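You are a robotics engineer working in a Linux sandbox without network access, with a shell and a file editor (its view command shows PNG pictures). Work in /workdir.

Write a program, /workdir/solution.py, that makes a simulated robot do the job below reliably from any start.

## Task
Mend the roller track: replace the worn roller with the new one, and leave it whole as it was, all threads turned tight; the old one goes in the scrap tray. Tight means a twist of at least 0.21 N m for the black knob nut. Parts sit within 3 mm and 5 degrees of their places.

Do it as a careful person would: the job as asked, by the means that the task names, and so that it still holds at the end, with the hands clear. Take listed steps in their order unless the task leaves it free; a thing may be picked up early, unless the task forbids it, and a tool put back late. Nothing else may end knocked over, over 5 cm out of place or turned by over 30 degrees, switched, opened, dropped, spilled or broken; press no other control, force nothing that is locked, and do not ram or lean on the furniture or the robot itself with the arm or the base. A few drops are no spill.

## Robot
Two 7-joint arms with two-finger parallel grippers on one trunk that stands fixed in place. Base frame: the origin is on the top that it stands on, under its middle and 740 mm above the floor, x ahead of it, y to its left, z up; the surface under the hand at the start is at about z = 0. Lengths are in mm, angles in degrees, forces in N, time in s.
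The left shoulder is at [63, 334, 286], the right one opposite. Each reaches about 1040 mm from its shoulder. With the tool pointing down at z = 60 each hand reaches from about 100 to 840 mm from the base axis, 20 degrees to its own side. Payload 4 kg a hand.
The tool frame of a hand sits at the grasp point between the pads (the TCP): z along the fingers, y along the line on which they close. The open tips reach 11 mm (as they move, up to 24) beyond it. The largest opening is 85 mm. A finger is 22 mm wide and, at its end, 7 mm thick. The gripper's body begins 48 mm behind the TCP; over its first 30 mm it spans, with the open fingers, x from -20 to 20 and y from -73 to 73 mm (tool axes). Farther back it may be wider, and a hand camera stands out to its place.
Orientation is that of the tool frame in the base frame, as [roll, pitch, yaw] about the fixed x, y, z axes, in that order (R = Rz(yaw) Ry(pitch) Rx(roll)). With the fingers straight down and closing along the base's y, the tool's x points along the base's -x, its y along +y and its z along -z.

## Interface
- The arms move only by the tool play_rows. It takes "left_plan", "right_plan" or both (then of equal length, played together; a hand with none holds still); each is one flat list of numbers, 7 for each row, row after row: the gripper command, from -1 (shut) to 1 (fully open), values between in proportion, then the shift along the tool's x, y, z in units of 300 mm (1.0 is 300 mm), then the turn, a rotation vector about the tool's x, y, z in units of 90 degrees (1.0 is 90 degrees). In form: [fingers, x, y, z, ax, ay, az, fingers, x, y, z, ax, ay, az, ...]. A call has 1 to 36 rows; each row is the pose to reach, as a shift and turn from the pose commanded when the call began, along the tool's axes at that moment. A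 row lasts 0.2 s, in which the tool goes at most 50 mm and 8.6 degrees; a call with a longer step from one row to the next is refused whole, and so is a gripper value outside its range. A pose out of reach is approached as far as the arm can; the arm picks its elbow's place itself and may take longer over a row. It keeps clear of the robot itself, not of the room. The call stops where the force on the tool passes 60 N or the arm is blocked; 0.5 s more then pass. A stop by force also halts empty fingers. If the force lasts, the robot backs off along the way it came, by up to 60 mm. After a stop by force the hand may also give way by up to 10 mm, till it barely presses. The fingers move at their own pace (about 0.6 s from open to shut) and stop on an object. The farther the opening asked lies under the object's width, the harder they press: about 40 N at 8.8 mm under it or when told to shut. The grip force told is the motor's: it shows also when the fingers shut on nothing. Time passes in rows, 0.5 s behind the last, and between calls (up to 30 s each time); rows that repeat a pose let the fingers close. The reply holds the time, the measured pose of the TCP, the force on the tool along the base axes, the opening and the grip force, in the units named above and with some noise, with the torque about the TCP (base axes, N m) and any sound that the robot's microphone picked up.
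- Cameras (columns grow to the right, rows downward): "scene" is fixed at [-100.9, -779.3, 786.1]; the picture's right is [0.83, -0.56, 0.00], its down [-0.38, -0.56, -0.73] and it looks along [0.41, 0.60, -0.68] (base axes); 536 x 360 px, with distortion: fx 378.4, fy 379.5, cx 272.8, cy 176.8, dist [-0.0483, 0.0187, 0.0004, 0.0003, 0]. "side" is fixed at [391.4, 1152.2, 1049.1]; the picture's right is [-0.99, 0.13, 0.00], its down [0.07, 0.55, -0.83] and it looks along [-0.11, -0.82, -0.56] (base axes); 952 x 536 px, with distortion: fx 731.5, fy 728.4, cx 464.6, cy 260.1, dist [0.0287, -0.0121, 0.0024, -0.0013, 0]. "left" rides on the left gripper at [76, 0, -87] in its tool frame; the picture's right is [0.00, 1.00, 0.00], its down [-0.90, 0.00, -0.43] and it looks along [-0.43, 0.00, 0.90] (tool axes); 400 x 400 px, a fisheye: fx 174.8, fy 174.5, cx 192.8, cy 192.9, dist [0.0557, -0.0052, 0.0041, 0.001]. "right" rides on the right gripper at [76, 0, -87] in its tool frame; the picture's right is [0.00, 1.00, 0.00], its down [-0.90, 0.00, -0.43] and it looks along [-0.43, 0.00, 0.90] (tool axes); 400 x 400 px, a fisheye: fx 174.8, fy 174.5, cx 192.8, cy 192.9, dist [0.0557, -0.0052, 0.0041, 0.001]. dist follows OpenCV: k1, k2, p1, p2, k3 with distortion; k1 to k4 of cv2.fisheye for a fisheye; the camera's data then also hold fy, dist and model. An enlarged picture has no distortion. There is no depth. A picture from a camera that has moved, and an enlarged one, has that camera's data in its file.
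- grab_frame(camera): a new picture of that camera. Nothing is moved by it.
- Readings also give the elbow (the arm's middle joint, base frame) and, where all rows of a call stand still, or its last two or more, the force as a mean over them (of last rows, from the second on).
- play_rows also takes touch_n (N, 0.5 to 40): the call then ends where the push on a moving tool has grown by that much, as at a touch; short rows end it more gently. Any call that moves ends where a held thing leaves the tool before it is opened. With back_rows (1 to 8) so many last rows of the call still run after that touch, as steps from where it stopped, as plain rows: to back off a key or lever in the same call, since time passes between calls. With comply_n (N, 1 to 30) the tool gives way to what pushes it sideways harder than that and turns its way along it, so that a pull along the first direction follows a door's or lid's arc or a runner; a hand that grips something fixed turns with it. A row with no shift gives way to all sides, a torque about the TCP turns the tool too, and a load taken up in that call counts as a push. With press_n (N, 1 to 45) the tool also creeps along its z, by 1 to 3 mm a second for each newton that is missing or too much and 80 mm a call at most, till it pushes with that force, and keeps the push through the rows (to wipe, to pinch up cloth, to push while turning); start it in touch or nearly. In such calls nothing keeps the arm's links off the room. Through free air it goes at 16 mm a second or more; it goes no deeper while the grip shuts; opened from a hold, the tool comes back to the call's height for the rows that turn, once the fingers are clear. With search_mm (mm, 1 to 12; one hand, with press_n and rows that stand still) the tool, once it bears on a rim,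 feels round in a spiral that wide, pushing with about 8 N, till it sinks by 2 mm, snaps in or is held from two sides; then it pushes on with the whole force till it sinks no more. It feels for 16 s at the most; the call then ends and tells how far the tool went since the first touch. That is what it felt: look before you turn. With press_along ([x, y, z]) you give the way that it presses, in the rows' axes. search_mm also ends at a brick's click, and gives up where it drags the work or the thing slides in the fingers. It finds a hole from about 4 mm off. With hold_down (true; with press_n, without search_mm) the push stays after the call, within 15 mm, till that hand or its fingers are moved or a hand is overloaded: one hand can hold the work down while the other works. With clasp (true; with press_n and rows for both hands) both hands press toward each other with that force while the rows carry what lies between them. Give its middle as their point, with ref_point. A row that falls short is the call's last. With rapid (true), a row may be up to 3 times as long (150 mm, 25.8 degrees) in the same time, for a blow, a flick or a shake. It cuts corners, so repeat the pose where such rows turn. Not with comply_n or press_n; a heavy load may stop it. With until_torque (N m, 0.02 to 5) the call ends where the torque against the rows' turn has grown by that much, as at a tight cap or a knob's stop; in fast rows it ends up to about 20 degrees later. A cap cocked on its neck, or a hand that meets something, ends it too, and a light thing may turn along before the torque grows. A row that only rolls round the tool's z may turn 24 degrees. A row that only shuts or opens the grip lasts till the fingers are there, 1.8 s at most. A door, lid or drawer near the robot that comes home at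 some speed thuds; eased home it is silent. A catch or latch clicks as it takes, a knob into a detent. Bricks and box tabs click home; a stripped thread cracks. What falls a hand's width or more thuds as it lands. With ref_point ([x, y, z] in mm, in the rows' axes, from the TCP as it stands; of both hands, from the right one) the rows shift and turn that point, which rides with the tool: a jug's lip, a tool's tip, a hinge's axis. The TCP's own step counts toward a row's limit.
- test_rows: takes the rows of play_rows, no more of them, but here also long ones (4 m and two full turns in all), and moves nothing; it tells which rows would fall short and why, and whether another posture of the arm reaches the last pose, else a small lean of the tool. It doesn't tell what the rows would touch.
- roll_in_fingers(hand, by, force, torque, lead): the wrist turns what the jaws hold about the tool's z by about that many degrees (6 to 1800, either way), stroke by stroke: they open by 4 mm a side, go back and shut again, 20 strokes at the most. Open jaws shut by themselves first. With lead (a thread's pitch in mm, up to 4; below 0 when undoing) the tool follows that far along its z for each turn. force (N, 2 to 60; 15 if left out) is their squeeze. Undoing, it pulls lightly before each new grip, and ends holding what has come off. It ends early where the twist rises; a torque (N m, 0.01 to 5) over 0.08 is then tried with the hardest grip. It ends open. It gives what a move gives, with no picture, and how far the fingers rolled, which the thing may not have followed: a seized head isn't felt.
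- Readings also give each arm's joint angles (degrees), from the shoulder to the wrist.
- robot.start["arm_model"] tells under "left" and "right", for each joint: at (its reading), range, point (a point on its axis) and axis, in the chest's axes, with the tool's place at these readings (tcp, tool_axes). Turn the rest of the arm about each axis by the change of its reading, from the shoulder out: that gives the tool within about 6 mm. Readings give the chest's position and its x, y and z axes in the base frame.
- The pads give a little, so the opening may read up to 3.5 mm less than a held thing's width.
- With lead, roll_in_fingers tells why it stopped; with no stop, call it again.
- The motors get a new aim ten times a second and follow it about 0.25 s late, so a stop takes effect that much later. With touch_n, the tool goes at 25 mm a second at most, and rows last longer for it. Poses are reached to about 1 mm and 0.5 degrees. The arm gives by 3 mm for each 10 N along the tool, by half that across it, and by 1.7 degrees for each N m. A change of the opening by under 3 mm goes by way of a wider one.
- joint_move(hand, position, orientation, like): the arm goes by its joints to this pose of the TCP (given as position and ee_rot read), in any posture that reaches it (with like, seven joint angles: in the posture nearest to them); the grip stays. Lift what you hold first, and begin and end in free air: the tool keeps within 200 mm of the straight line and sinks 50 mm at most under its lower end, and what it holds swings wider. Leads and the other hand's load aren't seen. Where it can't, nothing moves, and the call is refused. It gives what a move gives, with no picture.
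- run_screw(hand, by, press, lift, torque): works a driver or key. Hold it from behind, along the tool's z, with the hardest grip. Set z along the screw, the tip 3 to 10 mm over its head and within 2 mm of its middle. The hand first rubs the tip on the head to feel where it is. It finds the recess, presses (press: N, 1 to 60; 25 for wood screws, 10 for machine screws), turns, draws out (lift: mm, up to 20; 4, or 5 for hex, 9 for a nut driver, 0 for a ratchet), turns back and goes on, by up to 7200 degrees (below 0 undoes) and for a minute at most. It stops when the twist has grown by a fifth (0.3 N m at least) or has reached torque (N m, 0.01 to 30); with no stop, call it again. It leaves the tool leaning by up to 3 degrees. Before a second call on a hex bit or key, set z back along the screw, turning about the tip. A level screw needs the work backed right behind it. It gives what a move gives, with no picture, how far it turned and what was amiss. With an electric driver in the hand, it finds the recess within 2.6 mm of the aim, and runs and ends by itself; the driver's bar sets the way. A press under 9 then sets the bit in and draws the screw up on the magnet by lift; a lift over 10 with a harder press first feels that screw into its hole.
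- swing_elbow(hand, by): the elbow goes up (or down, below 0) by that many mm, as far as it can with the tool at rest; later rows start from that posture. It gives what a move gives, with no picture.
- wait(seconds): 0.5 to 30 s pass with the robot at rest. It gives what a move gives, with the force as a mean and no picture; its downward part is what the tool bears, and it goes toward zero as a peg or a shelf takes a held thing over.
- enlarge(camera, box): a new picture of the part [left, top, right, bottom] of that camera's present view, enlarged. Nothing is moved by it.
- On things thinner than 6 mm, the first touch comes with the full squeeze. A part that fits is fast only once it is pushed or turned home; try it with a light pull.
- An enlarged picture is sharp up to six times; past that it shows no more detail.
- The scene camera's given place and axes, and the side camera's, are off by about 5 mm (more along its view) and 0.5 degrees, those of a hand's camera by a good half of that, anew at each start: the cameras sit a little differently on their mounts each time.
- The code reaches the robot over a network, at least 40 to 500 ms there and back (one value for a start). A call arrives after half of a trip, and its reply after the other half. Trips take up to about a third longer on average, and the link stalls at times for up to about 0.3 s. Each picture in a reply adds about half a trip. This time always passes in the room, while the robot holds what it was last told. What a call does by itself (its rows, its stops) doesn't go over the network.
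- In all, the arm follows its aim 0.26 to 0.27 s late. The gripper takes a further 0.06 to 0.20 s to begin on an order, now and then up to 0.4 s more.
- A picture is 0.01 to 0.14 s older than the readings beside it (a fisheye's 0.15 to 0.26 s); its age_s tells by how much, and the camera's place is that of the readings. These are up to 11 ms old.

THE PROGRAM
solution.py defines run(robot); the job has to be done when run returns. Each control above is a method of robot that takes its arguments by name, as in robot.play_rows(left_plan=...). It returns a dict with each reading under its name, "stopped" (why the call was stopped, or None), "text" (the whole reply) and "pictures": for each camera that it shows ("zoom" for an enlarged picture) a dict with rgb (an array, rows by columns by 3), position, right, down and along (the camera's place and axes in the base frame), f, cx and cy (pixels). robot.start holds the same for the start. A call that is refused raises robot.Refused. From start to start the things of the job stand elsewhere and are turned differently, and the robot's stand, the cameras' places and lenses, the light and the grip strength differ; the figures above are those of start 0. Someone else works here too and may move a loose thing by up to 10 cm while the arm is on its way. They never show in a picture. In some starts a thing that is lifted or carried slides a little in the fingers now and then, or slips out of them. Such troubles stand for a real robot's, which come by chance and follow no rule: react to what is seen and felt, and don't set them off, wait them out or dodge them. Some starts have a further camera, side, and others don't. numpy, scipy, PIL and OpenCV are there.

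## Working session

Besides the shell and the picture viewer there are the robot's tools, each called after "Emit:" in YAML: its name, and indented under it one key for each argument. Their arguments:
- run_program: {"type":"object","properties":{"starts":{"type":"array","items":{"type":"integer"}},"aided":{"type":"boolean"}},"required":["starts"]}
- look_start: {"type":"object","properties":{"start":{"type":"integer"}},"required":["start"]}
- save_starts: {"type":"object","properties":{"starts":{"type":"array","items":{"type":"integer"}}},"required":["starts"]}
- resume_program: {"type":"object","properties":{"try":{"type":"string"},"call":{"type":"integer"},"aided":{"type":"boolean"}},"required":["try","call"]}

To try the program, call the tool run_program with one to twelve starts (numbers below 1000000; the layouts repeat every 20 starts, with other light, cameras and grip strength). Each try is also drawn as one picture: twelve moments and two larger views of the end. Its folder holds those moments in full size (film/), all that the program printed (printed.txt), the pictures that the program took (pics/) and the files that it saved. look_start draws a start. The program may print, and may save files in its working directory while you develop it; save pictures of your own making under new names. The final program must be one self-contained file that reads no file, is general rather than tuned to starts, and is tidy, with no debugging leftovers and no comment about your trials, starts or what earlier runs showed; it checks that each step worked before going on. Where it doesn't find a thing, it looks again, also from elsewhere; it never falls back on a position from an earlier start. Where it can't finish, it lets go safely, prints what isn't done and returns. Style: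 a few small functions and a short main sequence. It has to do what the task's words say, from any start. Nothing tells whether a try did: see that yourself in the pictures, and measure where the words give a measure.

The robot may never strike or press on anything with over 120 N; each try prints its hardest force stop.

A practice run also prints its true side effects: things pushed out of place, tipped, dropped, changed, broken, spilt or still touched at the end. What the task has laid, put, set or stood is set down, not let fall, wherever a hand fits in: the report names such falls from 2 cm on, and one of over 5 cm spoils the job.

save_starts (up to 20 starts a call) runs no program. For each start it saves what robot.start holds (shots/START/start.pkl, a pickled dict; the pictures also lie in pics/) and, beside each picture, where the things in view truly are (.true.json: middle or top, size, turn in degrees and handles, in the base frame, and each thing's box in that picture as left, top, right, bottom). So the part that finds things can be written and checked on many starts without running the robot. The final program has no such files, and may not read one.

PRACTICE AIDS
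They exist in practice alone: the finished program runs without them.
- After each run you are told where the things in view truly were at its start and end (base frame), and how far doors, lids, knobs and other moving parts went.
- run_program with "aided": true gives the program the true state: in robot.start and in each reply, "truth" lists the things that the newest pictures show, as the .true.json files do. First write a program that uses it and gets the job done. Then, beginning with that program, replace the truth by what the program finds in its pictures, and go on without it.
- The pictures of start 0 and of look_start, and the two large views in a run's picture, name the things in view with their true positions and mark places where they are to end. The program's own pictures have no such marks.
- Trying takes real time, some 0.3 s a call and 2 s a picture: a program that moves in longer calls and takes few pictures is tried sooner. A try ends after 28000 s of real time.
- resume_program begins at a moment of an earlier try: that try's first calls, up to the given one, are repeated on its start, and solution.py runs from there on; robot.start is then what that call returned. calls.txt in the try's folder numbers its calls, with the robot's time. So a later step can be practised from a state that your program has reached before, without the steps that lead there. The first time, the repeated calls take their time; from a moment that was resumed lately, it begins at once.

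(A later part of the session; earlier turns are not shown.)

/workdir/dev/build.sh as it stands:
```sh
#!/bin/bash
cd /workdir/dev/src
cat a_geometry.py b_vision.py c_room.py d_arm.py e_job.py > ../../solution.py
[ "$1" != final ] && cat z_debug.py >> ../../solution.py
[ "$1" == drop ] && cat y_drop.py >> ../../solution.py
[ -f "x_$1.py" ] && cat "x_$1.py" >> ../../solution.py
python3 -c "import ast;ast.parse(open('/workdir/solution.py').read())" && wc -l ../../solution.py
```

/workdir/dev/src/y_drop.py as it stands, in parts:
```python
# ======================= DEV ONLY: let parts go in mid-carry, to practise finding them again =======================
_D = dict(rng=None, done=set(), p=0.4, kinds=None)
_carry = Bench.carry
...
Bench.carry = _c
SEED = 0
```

Emit:
run_program:
  starts: [502,503,506,504,513,519]
  aided: true

```text
start 502: the program ran to its end; ended at 800 s after 265 calls; force stops 0; side effects: none; picture: runs/033_start502/film.png
truly, at the start (base frame, mm): roller middle [290.0, 115.0, 36.0], turned -90.0 degrees; roller middle [290.0, 65.0, 36.0], turned -90.0 degrees; roller middle [290.0, 15.0, 36.0], turned -90.0 degrees; roller middle [290.0, -35.0, 36.0], turned -90.0 degrees; roller middle [359.0, 240.0, 28.0], turned -124.0 degrees; roller middle [290.0, -135.0, 36.0], turned -90.0 degrees; guide rail middle [222.0, -10.0, 54.0], turned -90.0 degrees; guide rail middle [358.0, -10.0, 54.0], turned -90.0 degrees; black knob nut middle [222.0, -10.0, 70.0], turned -90.0 degrees; black knob nut middle [358.0, -10.0, 70.0], turned -90.0 degrees; worn roller middle [290.0, -85.0, 36.0], turned -90.0 degrees; scrap tray top [300.0, -310.0, 4.0], turned -90.0 degrees; roller rest middle [360.0, 240.0, 17.0], turned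 -124.0 degrees; leaflet middle [560.0, -121.0, 133.0], turned -98.0 degrees; signal lamp middle [370.0, 520.0, 45.0], turned -90.0 degrees; scrap tray middle [300.0, -310.0, 18.0], turned -90.0 degrees
truly, at the end (base frame, mm): roller middle [290.0, 115.0, 36.0], turned -90.0 degrees; roller middle [290.0, 65.0, 36.0], turned -90.0 degrees; roller middle [290.0, 15.0, 36.0], turned -90.0 degrees; roller middle [290.0, -35.0, 36.0], turned -90.0 degrees; roller middle [359.0, 240.0, 28.0], turned -124.0 degrees; roller middle [290.0, -135.0, 36.0], turned -90.0 degrees; guide rail middle [222.0, -10.0, 54.0], turned -90.0 degrees; guide rail middle [358.0, -10.0, 54.0], turned -90.0 degrees; black knob nut middle [222.0, -10.0, 70.0], turned -90.0 degrees; black knob nut middle [358.0, -10.0, 69.0], turned -59.0 degrees; worn roller middle [290.0, -85.0, 36.0], turned -90.0 degrees; scrap tray top [300.0, -310.0, 4.0], turned -90.0 degrees; scrap tray middle [300.0, -310.0, 18.0], turned -90.0 degrees; leaflet middle [560.0, -121.0, 133.0], turned -98.0 degrees; thumb nut middle [225.0, 595.0, 8.0], turned -90.0 degrees; spacer sleeve middle [290.0, 600.0, 15.0], turned -90.0 degrees
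 273.9 capsized far knob[([222.0, -10.0, 70.0], -90.0, 0), ([358.0, -74.0, 70.0], 23.0, 180)]
 459.6 Trouble: the far knob was upside down.
 797.3 end [([222.0, -10.0, 70.0], -90.0, 0), ([358.0, -10.0, 69.0], -59.0, 0)] 
END  799.9 searches 1

start 503: the program ran to its end; ended at 779 s after 280 calls; force stops 0; side effects: none; picture: runs/033_start503/film.png
truly, at the start (base frame, mm): roller middle [240.0, 65.0, 36.0], turned -90.0 degrees; roller middle [240.0, 15.0, 36.0], turned -90.0 degrees; roller middle [240.0, -35.0, 36.0], turned -90.0 degrees; roller middle [240.0, -85.0, 36.0], turned -90.0 degrees; roller middle [129.0, 192.0, 28.0], turned -61.0 degrees; roller middle [240.0, -185.0, 36.0], turned -90.0 degrees; guide rail middle [172.0, -60.0, 54.0], turned -90.0 degrees; guide rail middle [308.0, -60.0, 54.0], turned -90.0 degrees; black knob nut middle [172.0, -60.0, 70.0], turned -90.0 degrees; black knob nut middle [308.0, -60.0, 70.0], turned -90.0 degrees; worn roller middle [240.0, -135.0, 36.0], turned -90.0 degrees; scrap tray top [250.0, -360.0, 4.0], turned -90.0 degrees; leaflet middle [482.0, -10.0, 133.0], turned -87.0 degrees; scrap tray middle [250.0, -360.0, 18.0], turned -90.0 degrees
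truly, at the end (base frame, mm): roller middle [240.0, 65.0, 36.0], turned -90.0 degrees; roller middle [240.0, 15.0, 36.0], turned -90.0 degrees; roller middle [240.0, -35.0, 36.0], turned -90.0 degrees; roller middle [240.0, -85.0, 36.0], turned -90.0 degrees; roller middle [129.0, 192.0, 28.0], turned -61.0 degrees; roller middle [240.0, -185.0, 36.0], turned -90.0 degrees; guide rail middle [172.0, -60.0, 54.0], turned -90.0 degrees; guide rail middle [308.0, -60.0, 54.0], turned -90.0 degrees; black knob nut middle [172.0, -60.0, 69.0], turned -56.0 degrees; black knob nut middle [308.0, -60.0, 70.0], turned -90.0 degrees; worn roller middle [240.0, -135.0, 36.0], turned -90.0 degrees; scrap tray top [250.0, -360.0, 4.0], turned -90.0 degrees; roller rest middle [128.0, 192.0, 17.0], turned -61.0 degrees; signal lamp middle [320.0, 470.0, 45.0], turned -90.0 degrees; contact head middle [320.0, 570.0, 29.0], turned -90.0 degrees; thumb nut middle [175.0, 545.0, 8.0], turned -90.0 degrees
 247.6 capsized near knob[([307.0, -124.0, 70.0], 23.0, 180), ([308.0, -60.0, 70.0], -90.0, 0)]
 471.6 Trouble: the near knob was upside down.
 777.5 end [([172.0, -60.0, 69.0], -56.0, 0), ([308.0, -60.0, 70.0], -90.0, 0)] 
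END  778.9 searches 1

start 506: the program ran to its end; ended at 781 s after 275 calls; force stops 0; side effects: none; picture: runs/033_start506/film.png
truly, at the start (base frame, mm): roller middle [290.0, 115.0, 36.0], turned -90.0 degrees; roller middle [290.0, 65.0, 36.0], turned -90.0 degrees; roller middle [290.0, 15.0, 36.0], turned -90.0 degrees; roller middle [290.0, -35.0, 36.0], turned -90.0 degrees; roller middle [206.0, 275.0, 28.0], turned -72.0 degrees; roller middle [290.0, -135.0, 36.0], turned -90.0 degrees; guide rail middle [222.0, -10.0, 54.0], turned -90.0 degrees; guide rail middle [358.0, -10.0, 54.0], turned -90.0 degrees; black knob nut middle [222.0, -10.0, 70.0], turned -90.0 degrees; black knob nut middle [358.0, -10.0, 70.0], turned -90.0 degrees; worn roller middle [290.0, -85.0, 36.0], turned -90.0 degrees; scrap tray top [300.0, -310.0, 4.0], turned -90.0 degrees; leaflet middle [501.0, 21.0, 133.0], turned -90.0 degrees; scrap tray middle [300.0, -310.0, 18.0], turned -90.0 degrees; roller rest middle [206.0, 276.0, 17.0], turned -72.0 degrees; signal lamp middle [370.0, 520.0, 45.0], turned -90.0 degrees
truly, at the end (base frame, mm): roller middle [290.0, 115.0, 36.0], turned -90.0 degrees; roller middle [290.0, 65.0, 36.0], turned -90.0 degrees; roller middle [290.0, 15.0, 36.0], turned -90.0 degrees; roller middle [290.0, -35.0, 36.0], turned -90.0 degrees; roller middle [206.0, 275.0, 28.0], turned -72.0 degrees; roller middle [290.0, -135.0, 36.0], turned -90.0 degrees; guide rail middle [222.0, -10.0, 54.0], turned -90.0 degrees; guide rail middle [358.0, -10.0, 54.0], turned -90.0 degrees; black knob nut middle [222.0, -10.0, 70.0], turned -90.0 degrees; black knob nut middle [358.0, -10.0, 69.0], turned -56.0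 degrees; worn roller middle [290.0, -85.0, 36.0], turned -90.0 degrees; scrap tray top [300.0, -310.0, 4.0], turned -90.0 degrees; scrap tray middle [300.0, -310.0, 18.0], turned -90.0 degrees; thumb nut middle [225.0, 595.0, 8.0], turned -90.0 degrees; spacer sleeve middle [290.0, 600.0, 15.0], turned -90.0 degrees; contact head middle [370.0, 620.0, 29.0], turned -90.0 degrees
 248.8 capsized far knob[([222.0, -10.0, 70.0], -90.0, 0), ([358.0, -72.0, 70.0], 22.0, 180)]
 479.3 Trouble: the far knob was upside down.
 779.3 end [([222.0, -10.0, 70.0], -90.0, 0), ([358.0, -10.0, 69.0], -56.0, 0)] 
END  780.8 searches 2

start 504: the program ran to its end; ended at 797 s after 276 calls; force stops 0; side effects: none; picture: runs/033_start504/film.png
truly, at the start (base frame, mm): roller middle [240.0, -135.0, 36.0], turned -90.0 degrees; roller middle [240.0, -185.0, 36.0], turned -90.0 degrees; roller middle [240.0, -235.0, 36.0], turned -90.0 degrees; roller middle [240.0, -285.0, 36.0], turned -90.0 degrees; roller middle [303.0, 35.0, 28.0], turned -79.0 degrees; roller middle [240.0, -385.0, 36.0], turned -90.0 degrees; guide rail middle [172.0, -260.0, 54.0], turned -90.0 degrees; guide rail middle [308.0, -260.0, 54.0], turned -90.0 degrees; black knob nut middle [172.0, -260.0, 70.0], turned -90.0 degrees; black knob nut middle [308.0, -260.0, 70.0], turned -90.0 degrees; worn roller middle [240.0, -335.0, 36.0], turned -90.0 degrees; scrap tray top [250.0, -560.0, 4.0], turned -90.0 degrees; leaflet middle [474.0, -287.0, 133.0], turned -92.0 degrees; roller rest middle [303.0, 36.0, 17.0], turned -79.0 degrees; scrap tray middle [250.0, -560.0, 18.0], turned -90.0 degrees; signal lamp middle [320.0, 270.0, 45.0], turned -90.0 degrees
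truly, at the end (base frame, mm): roller middle [240.0, -135.0, 36.0], turned -90.0 degrees; roller middle [240.0, -185.0, 36.0], turned -90.0 degrees; roller middle [240.0, -235.0, 36.0], turned -90.0 degrees; roller middle [240.0, -285.0, 36.0], turned -90.0 degrees; roller middle [303.0, 35.0, 28.0], turned -79.0 degrees; roller middle [240.0, -385.0, 36.0], turned -90.0 degrees; guide rail middle [172.0, -260.0, 54.0], turned -90.0 degrees; guide rail middle [308.0, -260.0, 54.0], turned -90.0 degrees; black knob nut middle [172.0, -260.0, 70.0], turned -90.0 degrees; black knob nut middle [308.0, -260.0, 69.0], turned -70.0 degrees; worn roller middle [240.0, -335.0, 36.0], turned -90.0 degrees; scrap tray top [250.0, -560.0, 4.0], turned -90.0 degrees; scrap tray middle [250.0, -560.0, 18.0], turned -90.0 degrees; leaflet middle [474.0, -287.0, 133.0], turned -92.0 degrees
 250.8 capsized far knob[([172.0, -260.0, 70.0], -90.0, 0), ([307.0, -325.0, 70.0], 22.0, 180)]
 473.2 Trouble: the far knob was upside down.
 795.9 end [([172.0, -260.0, 70.0], -90.0, 0), ([308.0, -260.0, 69.0], -70.0, 0)] 
END  797.4 searches 1

start 513: the program ran to its end; ended at 1330 s after 504 calls; force stops 0; side effects: none; picture: runs/033_start513/film.png
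truly, at the start (base frame, mm): roller middle [240.0, -285.0, 36.0], turned -90.0 degrees; roller middle [240.0, -335.0, 36.0], turned -90.0 degrees; roller middle [240.0, -385.0, 36.0], turned -90.0 degrees; roller middle [240.0, -435.0, 36.0], turned -90.0 degrees; roller middle [112.0, -135.0, 28.0], turned -59.0 degrees; roller middle [240.0, -535.0, 36.0], turned -90.0 degrees; guide rail middle [172.0, -410.0, 54.0], turned -90.0 degrees; guide rail middle [308.0, -410.0, 54.0], turned -90.0 degrees; black knob nut middle [172.0, -410.0, 70.0], turned -90.0 degrees; black knob nut middle [308.0, -410.0, 70.0], turned -90.0 degrees; worn roller middle [240.0, -485.0, 36.0], turned -90.0 degrees; scrap tray top [250.0, -710.0, 4.0], turned -90.0 degrees; leaflet middle [492.0, -503.0, 133.0], turned -81.0 degrees; signal lamp middle [320.0, 120.0, 45.0], turned -90.0 degrees; contact head middle [320.0, 170.0, 29.0], turned -90.0 degrees; contact rack middle [320.0, 195.0, 17.0], turned -90.0 degrees
truly, at the end (base frame, mm): roller middle [240.0, -285.0, 36.0], turned -90.0 degrees; roller middle [240.0, -335.0, 36.0], turned -90.0 degrees; roller middle [240.0, -385.0, 36.0], turned -90.0 degrees; roller middle [240.0, -435.0, 36.0], turned -90.0 degrees; roller middle [112.0, -135.0, 28.0], turned -59.0 degrees; roller middle [240.0, -535.0, 36.0], turned -90.0 degrees; guide rail middle [172.0, -410.0, 54.0], turned -90.0 degrees; guide rail middle [308.0, -410.0, 54.0], turned -90.0 degrees; black knob nut middle [172.0, -410.0, 69.0], turned -73.0 degrees; black knob nut middle [308.0, -410.0, 70.0], turned -90.0 degrees; worn roller middle [240.0, -485.0, 36.0], turned -90.0 degrees; scrap tray top [250.0, -710.0, 4.0], turned -90.0 degrees; roller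 rest middle [111.0, -134.0, 17.0], turned -59.0 degrees; signal lamp middle [320.0, 120.0, 45.0], turned -90.0 degrees; yellow cell nest middle [225.0, 742.0, 6.0], turned -90.0 degrees; blue cell nest middle [225.0, 827.0, 6.0], turned -90.0 degrees
 276.8 Trouble: the near knob did not come up.
 336.2 Trouble: the near knob did not come up.
 435.5 Trouble: the near knob did not come up.
 542.7 Trouble: the near knob did not come up.
 649.6 Trouble: the near knob did not come up.
 802.6 capsized near knob[([308.0, -476.0, 70.0], 23.0, 180), ([308.0, -410.0, 70.0], -90.0, 0)]
 975.0 Trouble: the near knob was upside down.
1328.6 end [([172.0, -410.0, 69.0], -73.0, 0), ([308.0, -410.0, 70.0], -90.0, 0)] 
END 1330.3 searches 5

start 519: the program ran to its end; ended at 909 s after 337 calls; force stops 0; side effects: none; picture: runs/033_start519/film.png
truly, at the start (base frame, mm): roller middle [290.0, -285.0, 36.0], turned -90.0 degrees; roller middle [290.0, -335.0, 36.0], turned -90.0 degrees; roller middle [290.0, -385.0, 36.0], turned -90.0 degrees; roller middle [290.0, -435.0, 36.0], turned -90.0 degrees; roller middle [402.0, -180.0, 28.0], turned -89.0 degrees; roller middle [290.0, -535.0, 36.0], turned -90.0 degrees; guide rail middle [222.0, -410.0, 54.0], turned -90.0 degrees; guide rail middle [358.0, -410.0, 54.0], turned -90.0 degrees; black knob nut middle [222.0, -410.0, 70.0], turned -90.0 degrees; black knob nut middle [358.0, -410.0, 70.0], turned -90.0 degrees; worn roller middle [290.0, -485.0, 36.0], turned -90.0 degrees; scrap tray top [300.0, -710.0, 4.0], turned -90.0 degrees; leaflet middle [534.0, -493.0, 133.0], turned -92.0 degrees; roller rest middle [402.0, -179.0, 17.0], turned -89.0 degrees; signal lamp middle [370.0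, 120.0, 45.0], turned -90.0 degrees; contact head middle [370.0, 170.0, 29.0], turned -90.0 degrees
truly, at the end (base frame, mm): roller middle [290.0, -285.0, 36.0], turned -90.0 degrees; roller middle [290.0, -335.0, 36.0], turned -90.0 degrees; roller middle [290.0, -385.0, 36.0], turned -90.0 degrees; roller middle [290.0, -435.0, 36.0], turned -90.0 degrees; roller middle [402.0, -180.0, 28.0], turned -89.0 degrees; roller middle [290.0, -535.0, 36.0], turned -90.0 degrees; guide rail middle [222.0, -410.0, 54.0], turned -90.0 degrees; guide rail middle [358.0, -410.0, 54.0], turned -90.0 degrees; black knob nut middle [222.0, -410.0, 69.0], turned -25.0 degrees; black knob nut middle [358.0, -410.0, 70.0], turned -90.0 degrees; worn roller middle [290.0, -485.0, 36.0], turned -90.0 degrees; scrap tray top [300.0, -710.0, 4.0], turned -90.0 degrees; roller rest middle [402.0, -179.0, 17.0], turned -89.0 degrees; signal lamp middle [370.0, 120.0, 45.0], turned -90.0 degrees; contact head middle [370.0, 170.0, 29.0], turned -90.0 degrees; blue cell nest middle [275.0, 827.0, 6.0], turned -90.0 degrees
 282.8 Trouble: the near knob did not come up.
 388.7 capsized near knob[([359.0, -343.0, 70.0], -23.0, 180), ([358.0, -410.0, 70.0], -90.0, 0)]
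 563.0 Trouble: the near knob was upside down.
 907.0 end [([222.0, -410.0, 69.0], -25.0, 0), ([358.0, -410.0, 70.0], -90.0, 0)] 
END  908.5 searches 3
```

```bash
cd /workdir/runs; f() { grep -v ' twist \|take_posture.*True\|until_torque' $1/log.txt | awk -v a=$2 -v b=$3 '$1>=a && $1<=b' | cut -c1-250; }; f 033_start513 235 280 | grep -v ' fit v\|> recover\|lower '; echo; f 033_start513 802 1060 | grep -v '> recover\|lower '; grep -l 'blocked' 033*/log.txt
```

```text
 249.3    f 4 ['touch_n'] [ 176.6 -405.8  121.9   24.6   24.9    0.1] lag [ 0.9 -1.5 -1. ] F [0.5, -0.6, -1.2] Tz 0.02 gap 26.0 44.4 J [-29  18 -28 140  25  50   4]  
 249.3   choose near knob pick [ 177.5 -407.3  120.9   24.6   25.    -0. ] place [ 178.  -409.7   90.5   -0.1   25.    -0. ] target [ 172.3 -409.7   69.5   -0.1    0.     0. ]
 255.3    f 10 ['touch_n'] [ 177.2 -409.   105.3    0.    24.9   -0. ] lag [  0.8  -0.7 -13.8] F [-1.2, 0.0, 1.2] Tz -0.02 gap 26.0 43.9 J [-36  23 -22 138  19  48  -3] stopped in row 8 (right hand): the force on the tool changed by as much as was as
 258.9    f 3 ['press_n', 'press_along', 'search_mm'] [ 176.1 -410.3   97.7   -0.1   25.2    0. ] lag [1.1 1.3 7.6] F [-1.2, 0.2, 0.7] Tz 0.05 gap 26.0 43.2 J [-35  24 -22 138  20  46  -4] stopped in row 3 (right hand): it sank and bears again, or is
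 261.0   deliver  sunk -1.2
 261.0 > turn_over near knob 
 264.7   choose near knob pick [ 177.2 -412.6   96.5  -30.1   25.    -0. ] place [ 313.3 -347.7   90.5  -30.1   25.    -0. ] target [ 308.3 -344.8   69.5  -30.1    0.     0. ]
 267.5   locate black knob nut 13 fits -> [ 168.8 -407.8   72.5  -90.1    0.     0. ] ('TRUE', [172.0, -410.0, 75.0], -112.0, 0)
 273.3    f 6 ['touch_n'] [ 173.7 -409.6   94.   -29.9   25.3    0.1] lag [-0.  -1.  -0.6] F [-0.2, 0.1, -0.4] Tz 0.02 gap 37.9 0.0 J [-36  24  -3 137   3  44   0]  
 275.9    f 6 ['touch_n'] [ 172.7 -410.4   94.2  -30.    25.    -0. ] lag [ 1.  -0.2 26.7] F [-1.5, -2.2, -1.4] Tz 0.02 gap 27.6 44.3 J [-36  24  -3 138   3  44   0] stopped in row 3 (right hand): the force on the tool changed by as much as was asked
 276.8    f 1 ['touch_n'] [ 172.7 -410.4   94.2  -30.    25.1    0. ] lag [ 1.  -0.2 -0.8] F [-5.6, -4.9, -0.3] Tz -0.01 gap 27.6 43.6 J [-36  24  -3 138   3  44   0]  
 276.8 !! Trouble: the near knob did not come up.
 279.4 > survey  {'wide': False}

 802.6   deliver  sunk -2.6
 802.6 > survey  {'wide': False}
 820.2   fit v056 black knob nut guess [ 308.2 -474.8   69.5  -90.1    0.     0. ] -> [ 308.9 -474.    69.5  -90.1    0.     0. ] sup 0.53 ('TRUE', [308.0, -476.0, 70.0], 23.0, 180) 
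 820.2   locate black knob nut 11 fits -> [ 308.9 -474.    69.5  -90.1    0.     0. ] ('TRUE', [308.0, -476.0, 70.0], 23.0, 180)
 820.2 > take_off near knob 
 829.0   choose near knob pick [ 308.9 -474.    88.    29.9    0.    -0. ] place [ 316.  -164.    26.    44.9    0.    -0. ] target [ 316.  -164.     7.5   44.9    0.     0. ]
 831.8   fit v057 black knob nut guess [ 308.9 -474.    69.5  -90.1    0.     0. ] -> [ 308.6 -474.3   69.5  -90.1    0.     0. ] sup 0.39 ('TRUE', [308.0, -476.0, 70.0], 23.0, 180) 
 831.8   locate black knob nut 14 fits -> [ 308.6 -474.3   69.5  -90.1    0.     0. ] ('TRUE', [308.0, -476.0, 70.0], 23.0, 180)
 837.8    f 7 ['touch_n'] [ 309.  -474.7   87.9   30.    -0.1    0.1] lag [-0.4  0.4  0.1] F [-0.2, -0.3, 0.7] Tz 0.0 gap 38.9 0.1 J [-30  21   1 133  -1  26  62]  
 841.1    f 7 ['touch_n'] [ 308.6 -474.2  118.7   29.9   -0.1    0.1] lag [ 0.  -0.1 -0.2] F [0.7, 0.5, -0.2] Tz 0.03 gap 27.6 43.5 J [-30  16   1 131  -1  33  61]  
 853.0    f 33 ['touch_n'] [ 317.1 -164.8   25.7   45.2   -0.2    0. ] lag [-1.1  0.8 -4.7] F [0.5, -0.5, 0.3] Tz 0.01 gap 27.6 44.0 J [ 28  33  -5 133  12  14   1] stopped in row 33 (right hand): the force on the tool changed by as much as was asked
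 855.8   deliver  sunk 0.3
 855.8 > survey  {'wide': False}
 867.5   fit v060 black knob nut guess [ 316.  -164.     7.5   44.9    0.     0. ] -> [ 315.3 -164.9    7.5   44.9    0.     0. ] sup 0.64 ('TRUE', [316.0, -166.0, 8.0], 37.0, 180) 
 867.5   locate black knob nut 11 fits -> [ 316.  -165.7    7.5   44.9    0.     0. ] ('TRUE', [316.0, -166.0, 8.0], 37.0, 180)
 867.5 > screw_on near knob 
 875.3   choose near knob pick [ 321.5 -164.2   28.4   14.9   25.    -0. ] place [ 178.  -409.7   96.5   -0.1   25.    -0. ] target [ 172.3 -409.7   75.5   -0.1    0.     0. ]
 878.1   fit v061 black knob nut guess [ 316.  -165.7    7.5   44.9    0.     0. ] -> [ 319.4 -164.4    7.5   44.9    0.     0. ] sup 0.72 ('TRUE', [316.0, -166.0, 8.0], 37.0, 180) 
 878.1   locate black knob nut 1 fits -> [ 319.4 -164.4    7.5   44.9    0.     0. ] ('TRUE', [316.0, -166.0, 8.0], 37.0, 180)
 884.1    f 19 ['touch_n'] [ 324.6 -162.4   28.6   15.2   25.1   -0.1] lag [ 0.3 -0.6 -0.2] F [-0.2, -0.5, -0.3] Tz 0.03 gap 38.4 0.1 J [ 20  45 -11 108   2  52 -16]  
 889.9    f 19 ['touch_n'] [ 325.1 -162.6  120.5   14.9   25.    -0. ] lag [-0.2 -0.4  0.4] F [-0.9, 0.5, -0.5] Tz -0.03 gap 25.6 43.8 J [ 19  34 -12 105   0  66 -16]  
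 893.1   fit v062 black knob nut guess [ 172.6 -410.6   99.9   -0.     0.1    0.1] -> [ 174.8 -410.4   96.5   -0.     0.1    0.1] sup 0.00 ('TRUE', [170.0, -411.0, 100.0], 22.0, 179) 
 896.8    f 10 ['touch_n'] [ 178.4 -409.6  104.3    0.    25.1   -0. ] lag [ -0.4  -0.1 -12.8] F [0.2, -0.2, 0.1] Tz 0.01 gap 25.6 44.1 J [-16  21   3 138  10  45  10] stopped in row 8 (right hand): the force on the tool changed by as much as was ask
 902.7    f 3 ['press_n', 'press_along', 'search_mm'] [ 180.5 -410.6   90.5   -0.6   25.3   -0.1] lag [-2.1  1.  13.8] F [0.5, 0.2, -0.3] Tz 0.01 gap 25.6 43.7 J [-16  24   3 139  10  42  10] stopped in row 3 (right hand): it sank and bears again, or
 904.8   deliver  sunk 5.9
 904.8 > turn_over near knob 
 908.4   choose near knob pick [ 177.2 -412.6   90.5  -30.1   25.    -0. ] place [ 313.3 -347.7   90.5  -30.1   25.    -0. ] target [ 308.3 -344.8   69.5  -30.1    0.     0. ]
 913.4    f 7 ['touch_n'] [ 177.8 -412.2   90.2  -30.    24.9    0.1] lag [-0.6 -0.4  0.3] F [0.5, 0.5, 0.3] Tz 0.01 gap 38.8 0.1 J [-34  24  -1 137   2  44   1]  
 916.7    f 7 ['touch_n'] [ 178.1 -412.6  120.3  -30.    24.8    0.1] lag [-0.9  0.   0.6] F [-0.1, -0.3, -0.7] Tz 0.03 gap 27.4 43.9 J [-34  19  -2 135   2  51   1]  
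 923.4    f 12 ['touch_n'] [ 313.3 -347.6   90.5  -30.    25.    -0.1] lag [-0.  -0.1 -5. ] F [0.3, -0.3, 1.3] Tz 0.0 gap 27.4 43.8 J [-18  32  -6 119  -5  54 -15] stopped in row 12 (right hand): the force on the tool changed by as much as was asked;
 925.6   deliver  sunk -0.0
 936.5    f 7 ['touch_n'] [ 308.9 -357.7   81.7  -90.1   45.    -0.2] lag [-0.6 -0.2  0.9] F [-0.4, -0.2, -0.7] Tz 0.0 gap 38.4 0.1 J [-44  40   2 125 -38  56 -11]  
 939.6    f 7 ['touch_n'] [ 307.9 -358.   113.7  -90.1   44.9   -0.2] lag [ 0.4  0.1 -0.6] F [-1.5, 1.0, -0.4] Tz 0.01 gap 25.9 44.3 J [-43  35   3 125 -36  61 -15]  
 947.5    f 10 ['touch_n'] [ 308.4 -331.8   88.3  -90.   -45.    -0. ] lag [-0.   0.  -4.2] F [-0.7, -0.1, -0.1] Tz -0.01 gap 25.9 43.6 J [  72   46   44  130   12   40 -131] stopped in row 10 (right hand): the force on the tool changed by as much as
 949.6   deliver  sunk 0.8
 961.4    f 5 ['touch_n'] [ 308.  -357.8   87.8  -89.7   45.     0.3] lag [ 0.3 -0.1  1.3] F [0.2, 0.4, -0.5] Tz -0.02 gap 38.2 0.1 J [-43  40   2 126 -38  57 -11]  
 964.2    f 5 ['touch_n'] [ 308.6 -358.1  112.3  -90.    45.     0. ] lag [-0.3  0.2  0.8] F [-0.5, 0.7, -0.3] Tz 0.02 gap 25.5 43.9 J [-43  36   3 125 -36  61 -14]  
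 972.5    f 12 ['touch_n'] [ 308.4 -332.2   82.3  -90.1  -45.1    0.1] lag [-0.   0.4 -4.7] F [0.0, -0.3, -0.1] Tz 0.01 gap 25.5 43.4 J [  72   47   43  130   11   39 -132] stopped in row 12 (right hand): the force on the tool changed by as much as w
 975.0   deliver  sunk 0.3
 975.0 !! Trouble: the near knob was upside down.
 976.8 > survey  {'wide': True}
1023.7   fit v069 black knob nut guess [ 308.3 -344.8   69.5  -90.1    0.     0. ] -> [ 308.6 -345.2   69.5  -90.1    0.     0. ] sup 0.81 ('TRUE', [308.0, -345.0, 70.0], -23.0, 0) 
1023.7   locate black knob nut 1 fits -> [ 308.6 -345.2   69.5  -90.1    0.     0. ] ('TRUE', [308.0, -345.0, 70.0], -23.0, 0)
1023.7 > take_off near knob 
1030.1   choose near knob pick [ 308.6 -345.2   88.    -0.1    0.    -0. ] place [ 304.  -140.    26.    -0.1    0.    -0. ] target [ 304.  -140.     7.5   -0.1    0.     0. ]
1032.9   fit v070 black knob nut guess [ 308.6 -345.2   69.5  -90.1    0.     0. ] -> [ 308.9 -344.6   69.5  -90.1    0.     0. ] sup 0.72 ('TRUE', [308.0, -345.0, 70.0], -23.0, 0) 
1032.9   locate black knob nut 1 fits -> [ 308.9 -344.6   69.5  -90.1    0.     0. ] ('TRUE', [308.0, -345.0, 70.0], -23.0, 0)
1036.4    f 7 ['touch_n'] [ 308.9 -345.1   87.3    0.1    0.1   -0. ] lag [-0.   0.5  0.7] F [-0.1, 0.1, -0.5] Tz -0.02 gap 38.2 0.1 J [ -9  18  -6 139   5  23  -1]  
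1039.8    f 7 ['touch_n'] [ 309.2 -344.9  118.7    0.1    0.     0. ] lag [-0.3  0.3 -0.2] F [0.0, -0.5, 0.5] Tz -0.01 gap 26.2 44.0 J [-10  12  -7 137   3  31   0]  
1050.9    f 33 ['touch_n'] [ 304.4 -140.8   25.1    0.1    0.     0. ] lag [-0.4  0.8 -4.1] F [-0.4, -0.3, 0.7] Tz -0.03 gap 26.2 43.5 J [ 33  33  -6 132  12  15 -49] stopped in row 33 (right hand): the force on the tool changed by as much as was ask
1053.7   deliver  sunk 0.9
1053.7 > survey  {'wide': True}
```

```bash
cd /workdir/dev; sed -i "s/p=0.4, kinds=None/p=0.5, kinds=('knob', 'roller')/; s/^SEED = 0/SEED = 1/" src/y_drop.py; ./build.sh drop; tail -30 ../solution.py | head -8
```

```text
1164 ../../solution.py
    try: _run(robot)
    except Exception: _log(traceback.format_exc()); _S['short'].append(traceback.format_exc()[-400:])
    open('log.txt', 'w').write('\n'.join(_S['log']) + '\n')
    builtins.print('\n'.join(_S['short'][-16:]), '\nEND', _t(), 'searches', sum('search_mm' in l for l in _S['log']))

# ======================= DEV ONLY: let parts go in mid-carry, to practise finding them again =======================
_D = dict(rng=None, done=set(), p=0.5, kinds=('knob', 'roller'))
_carry = Bench.carry
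```

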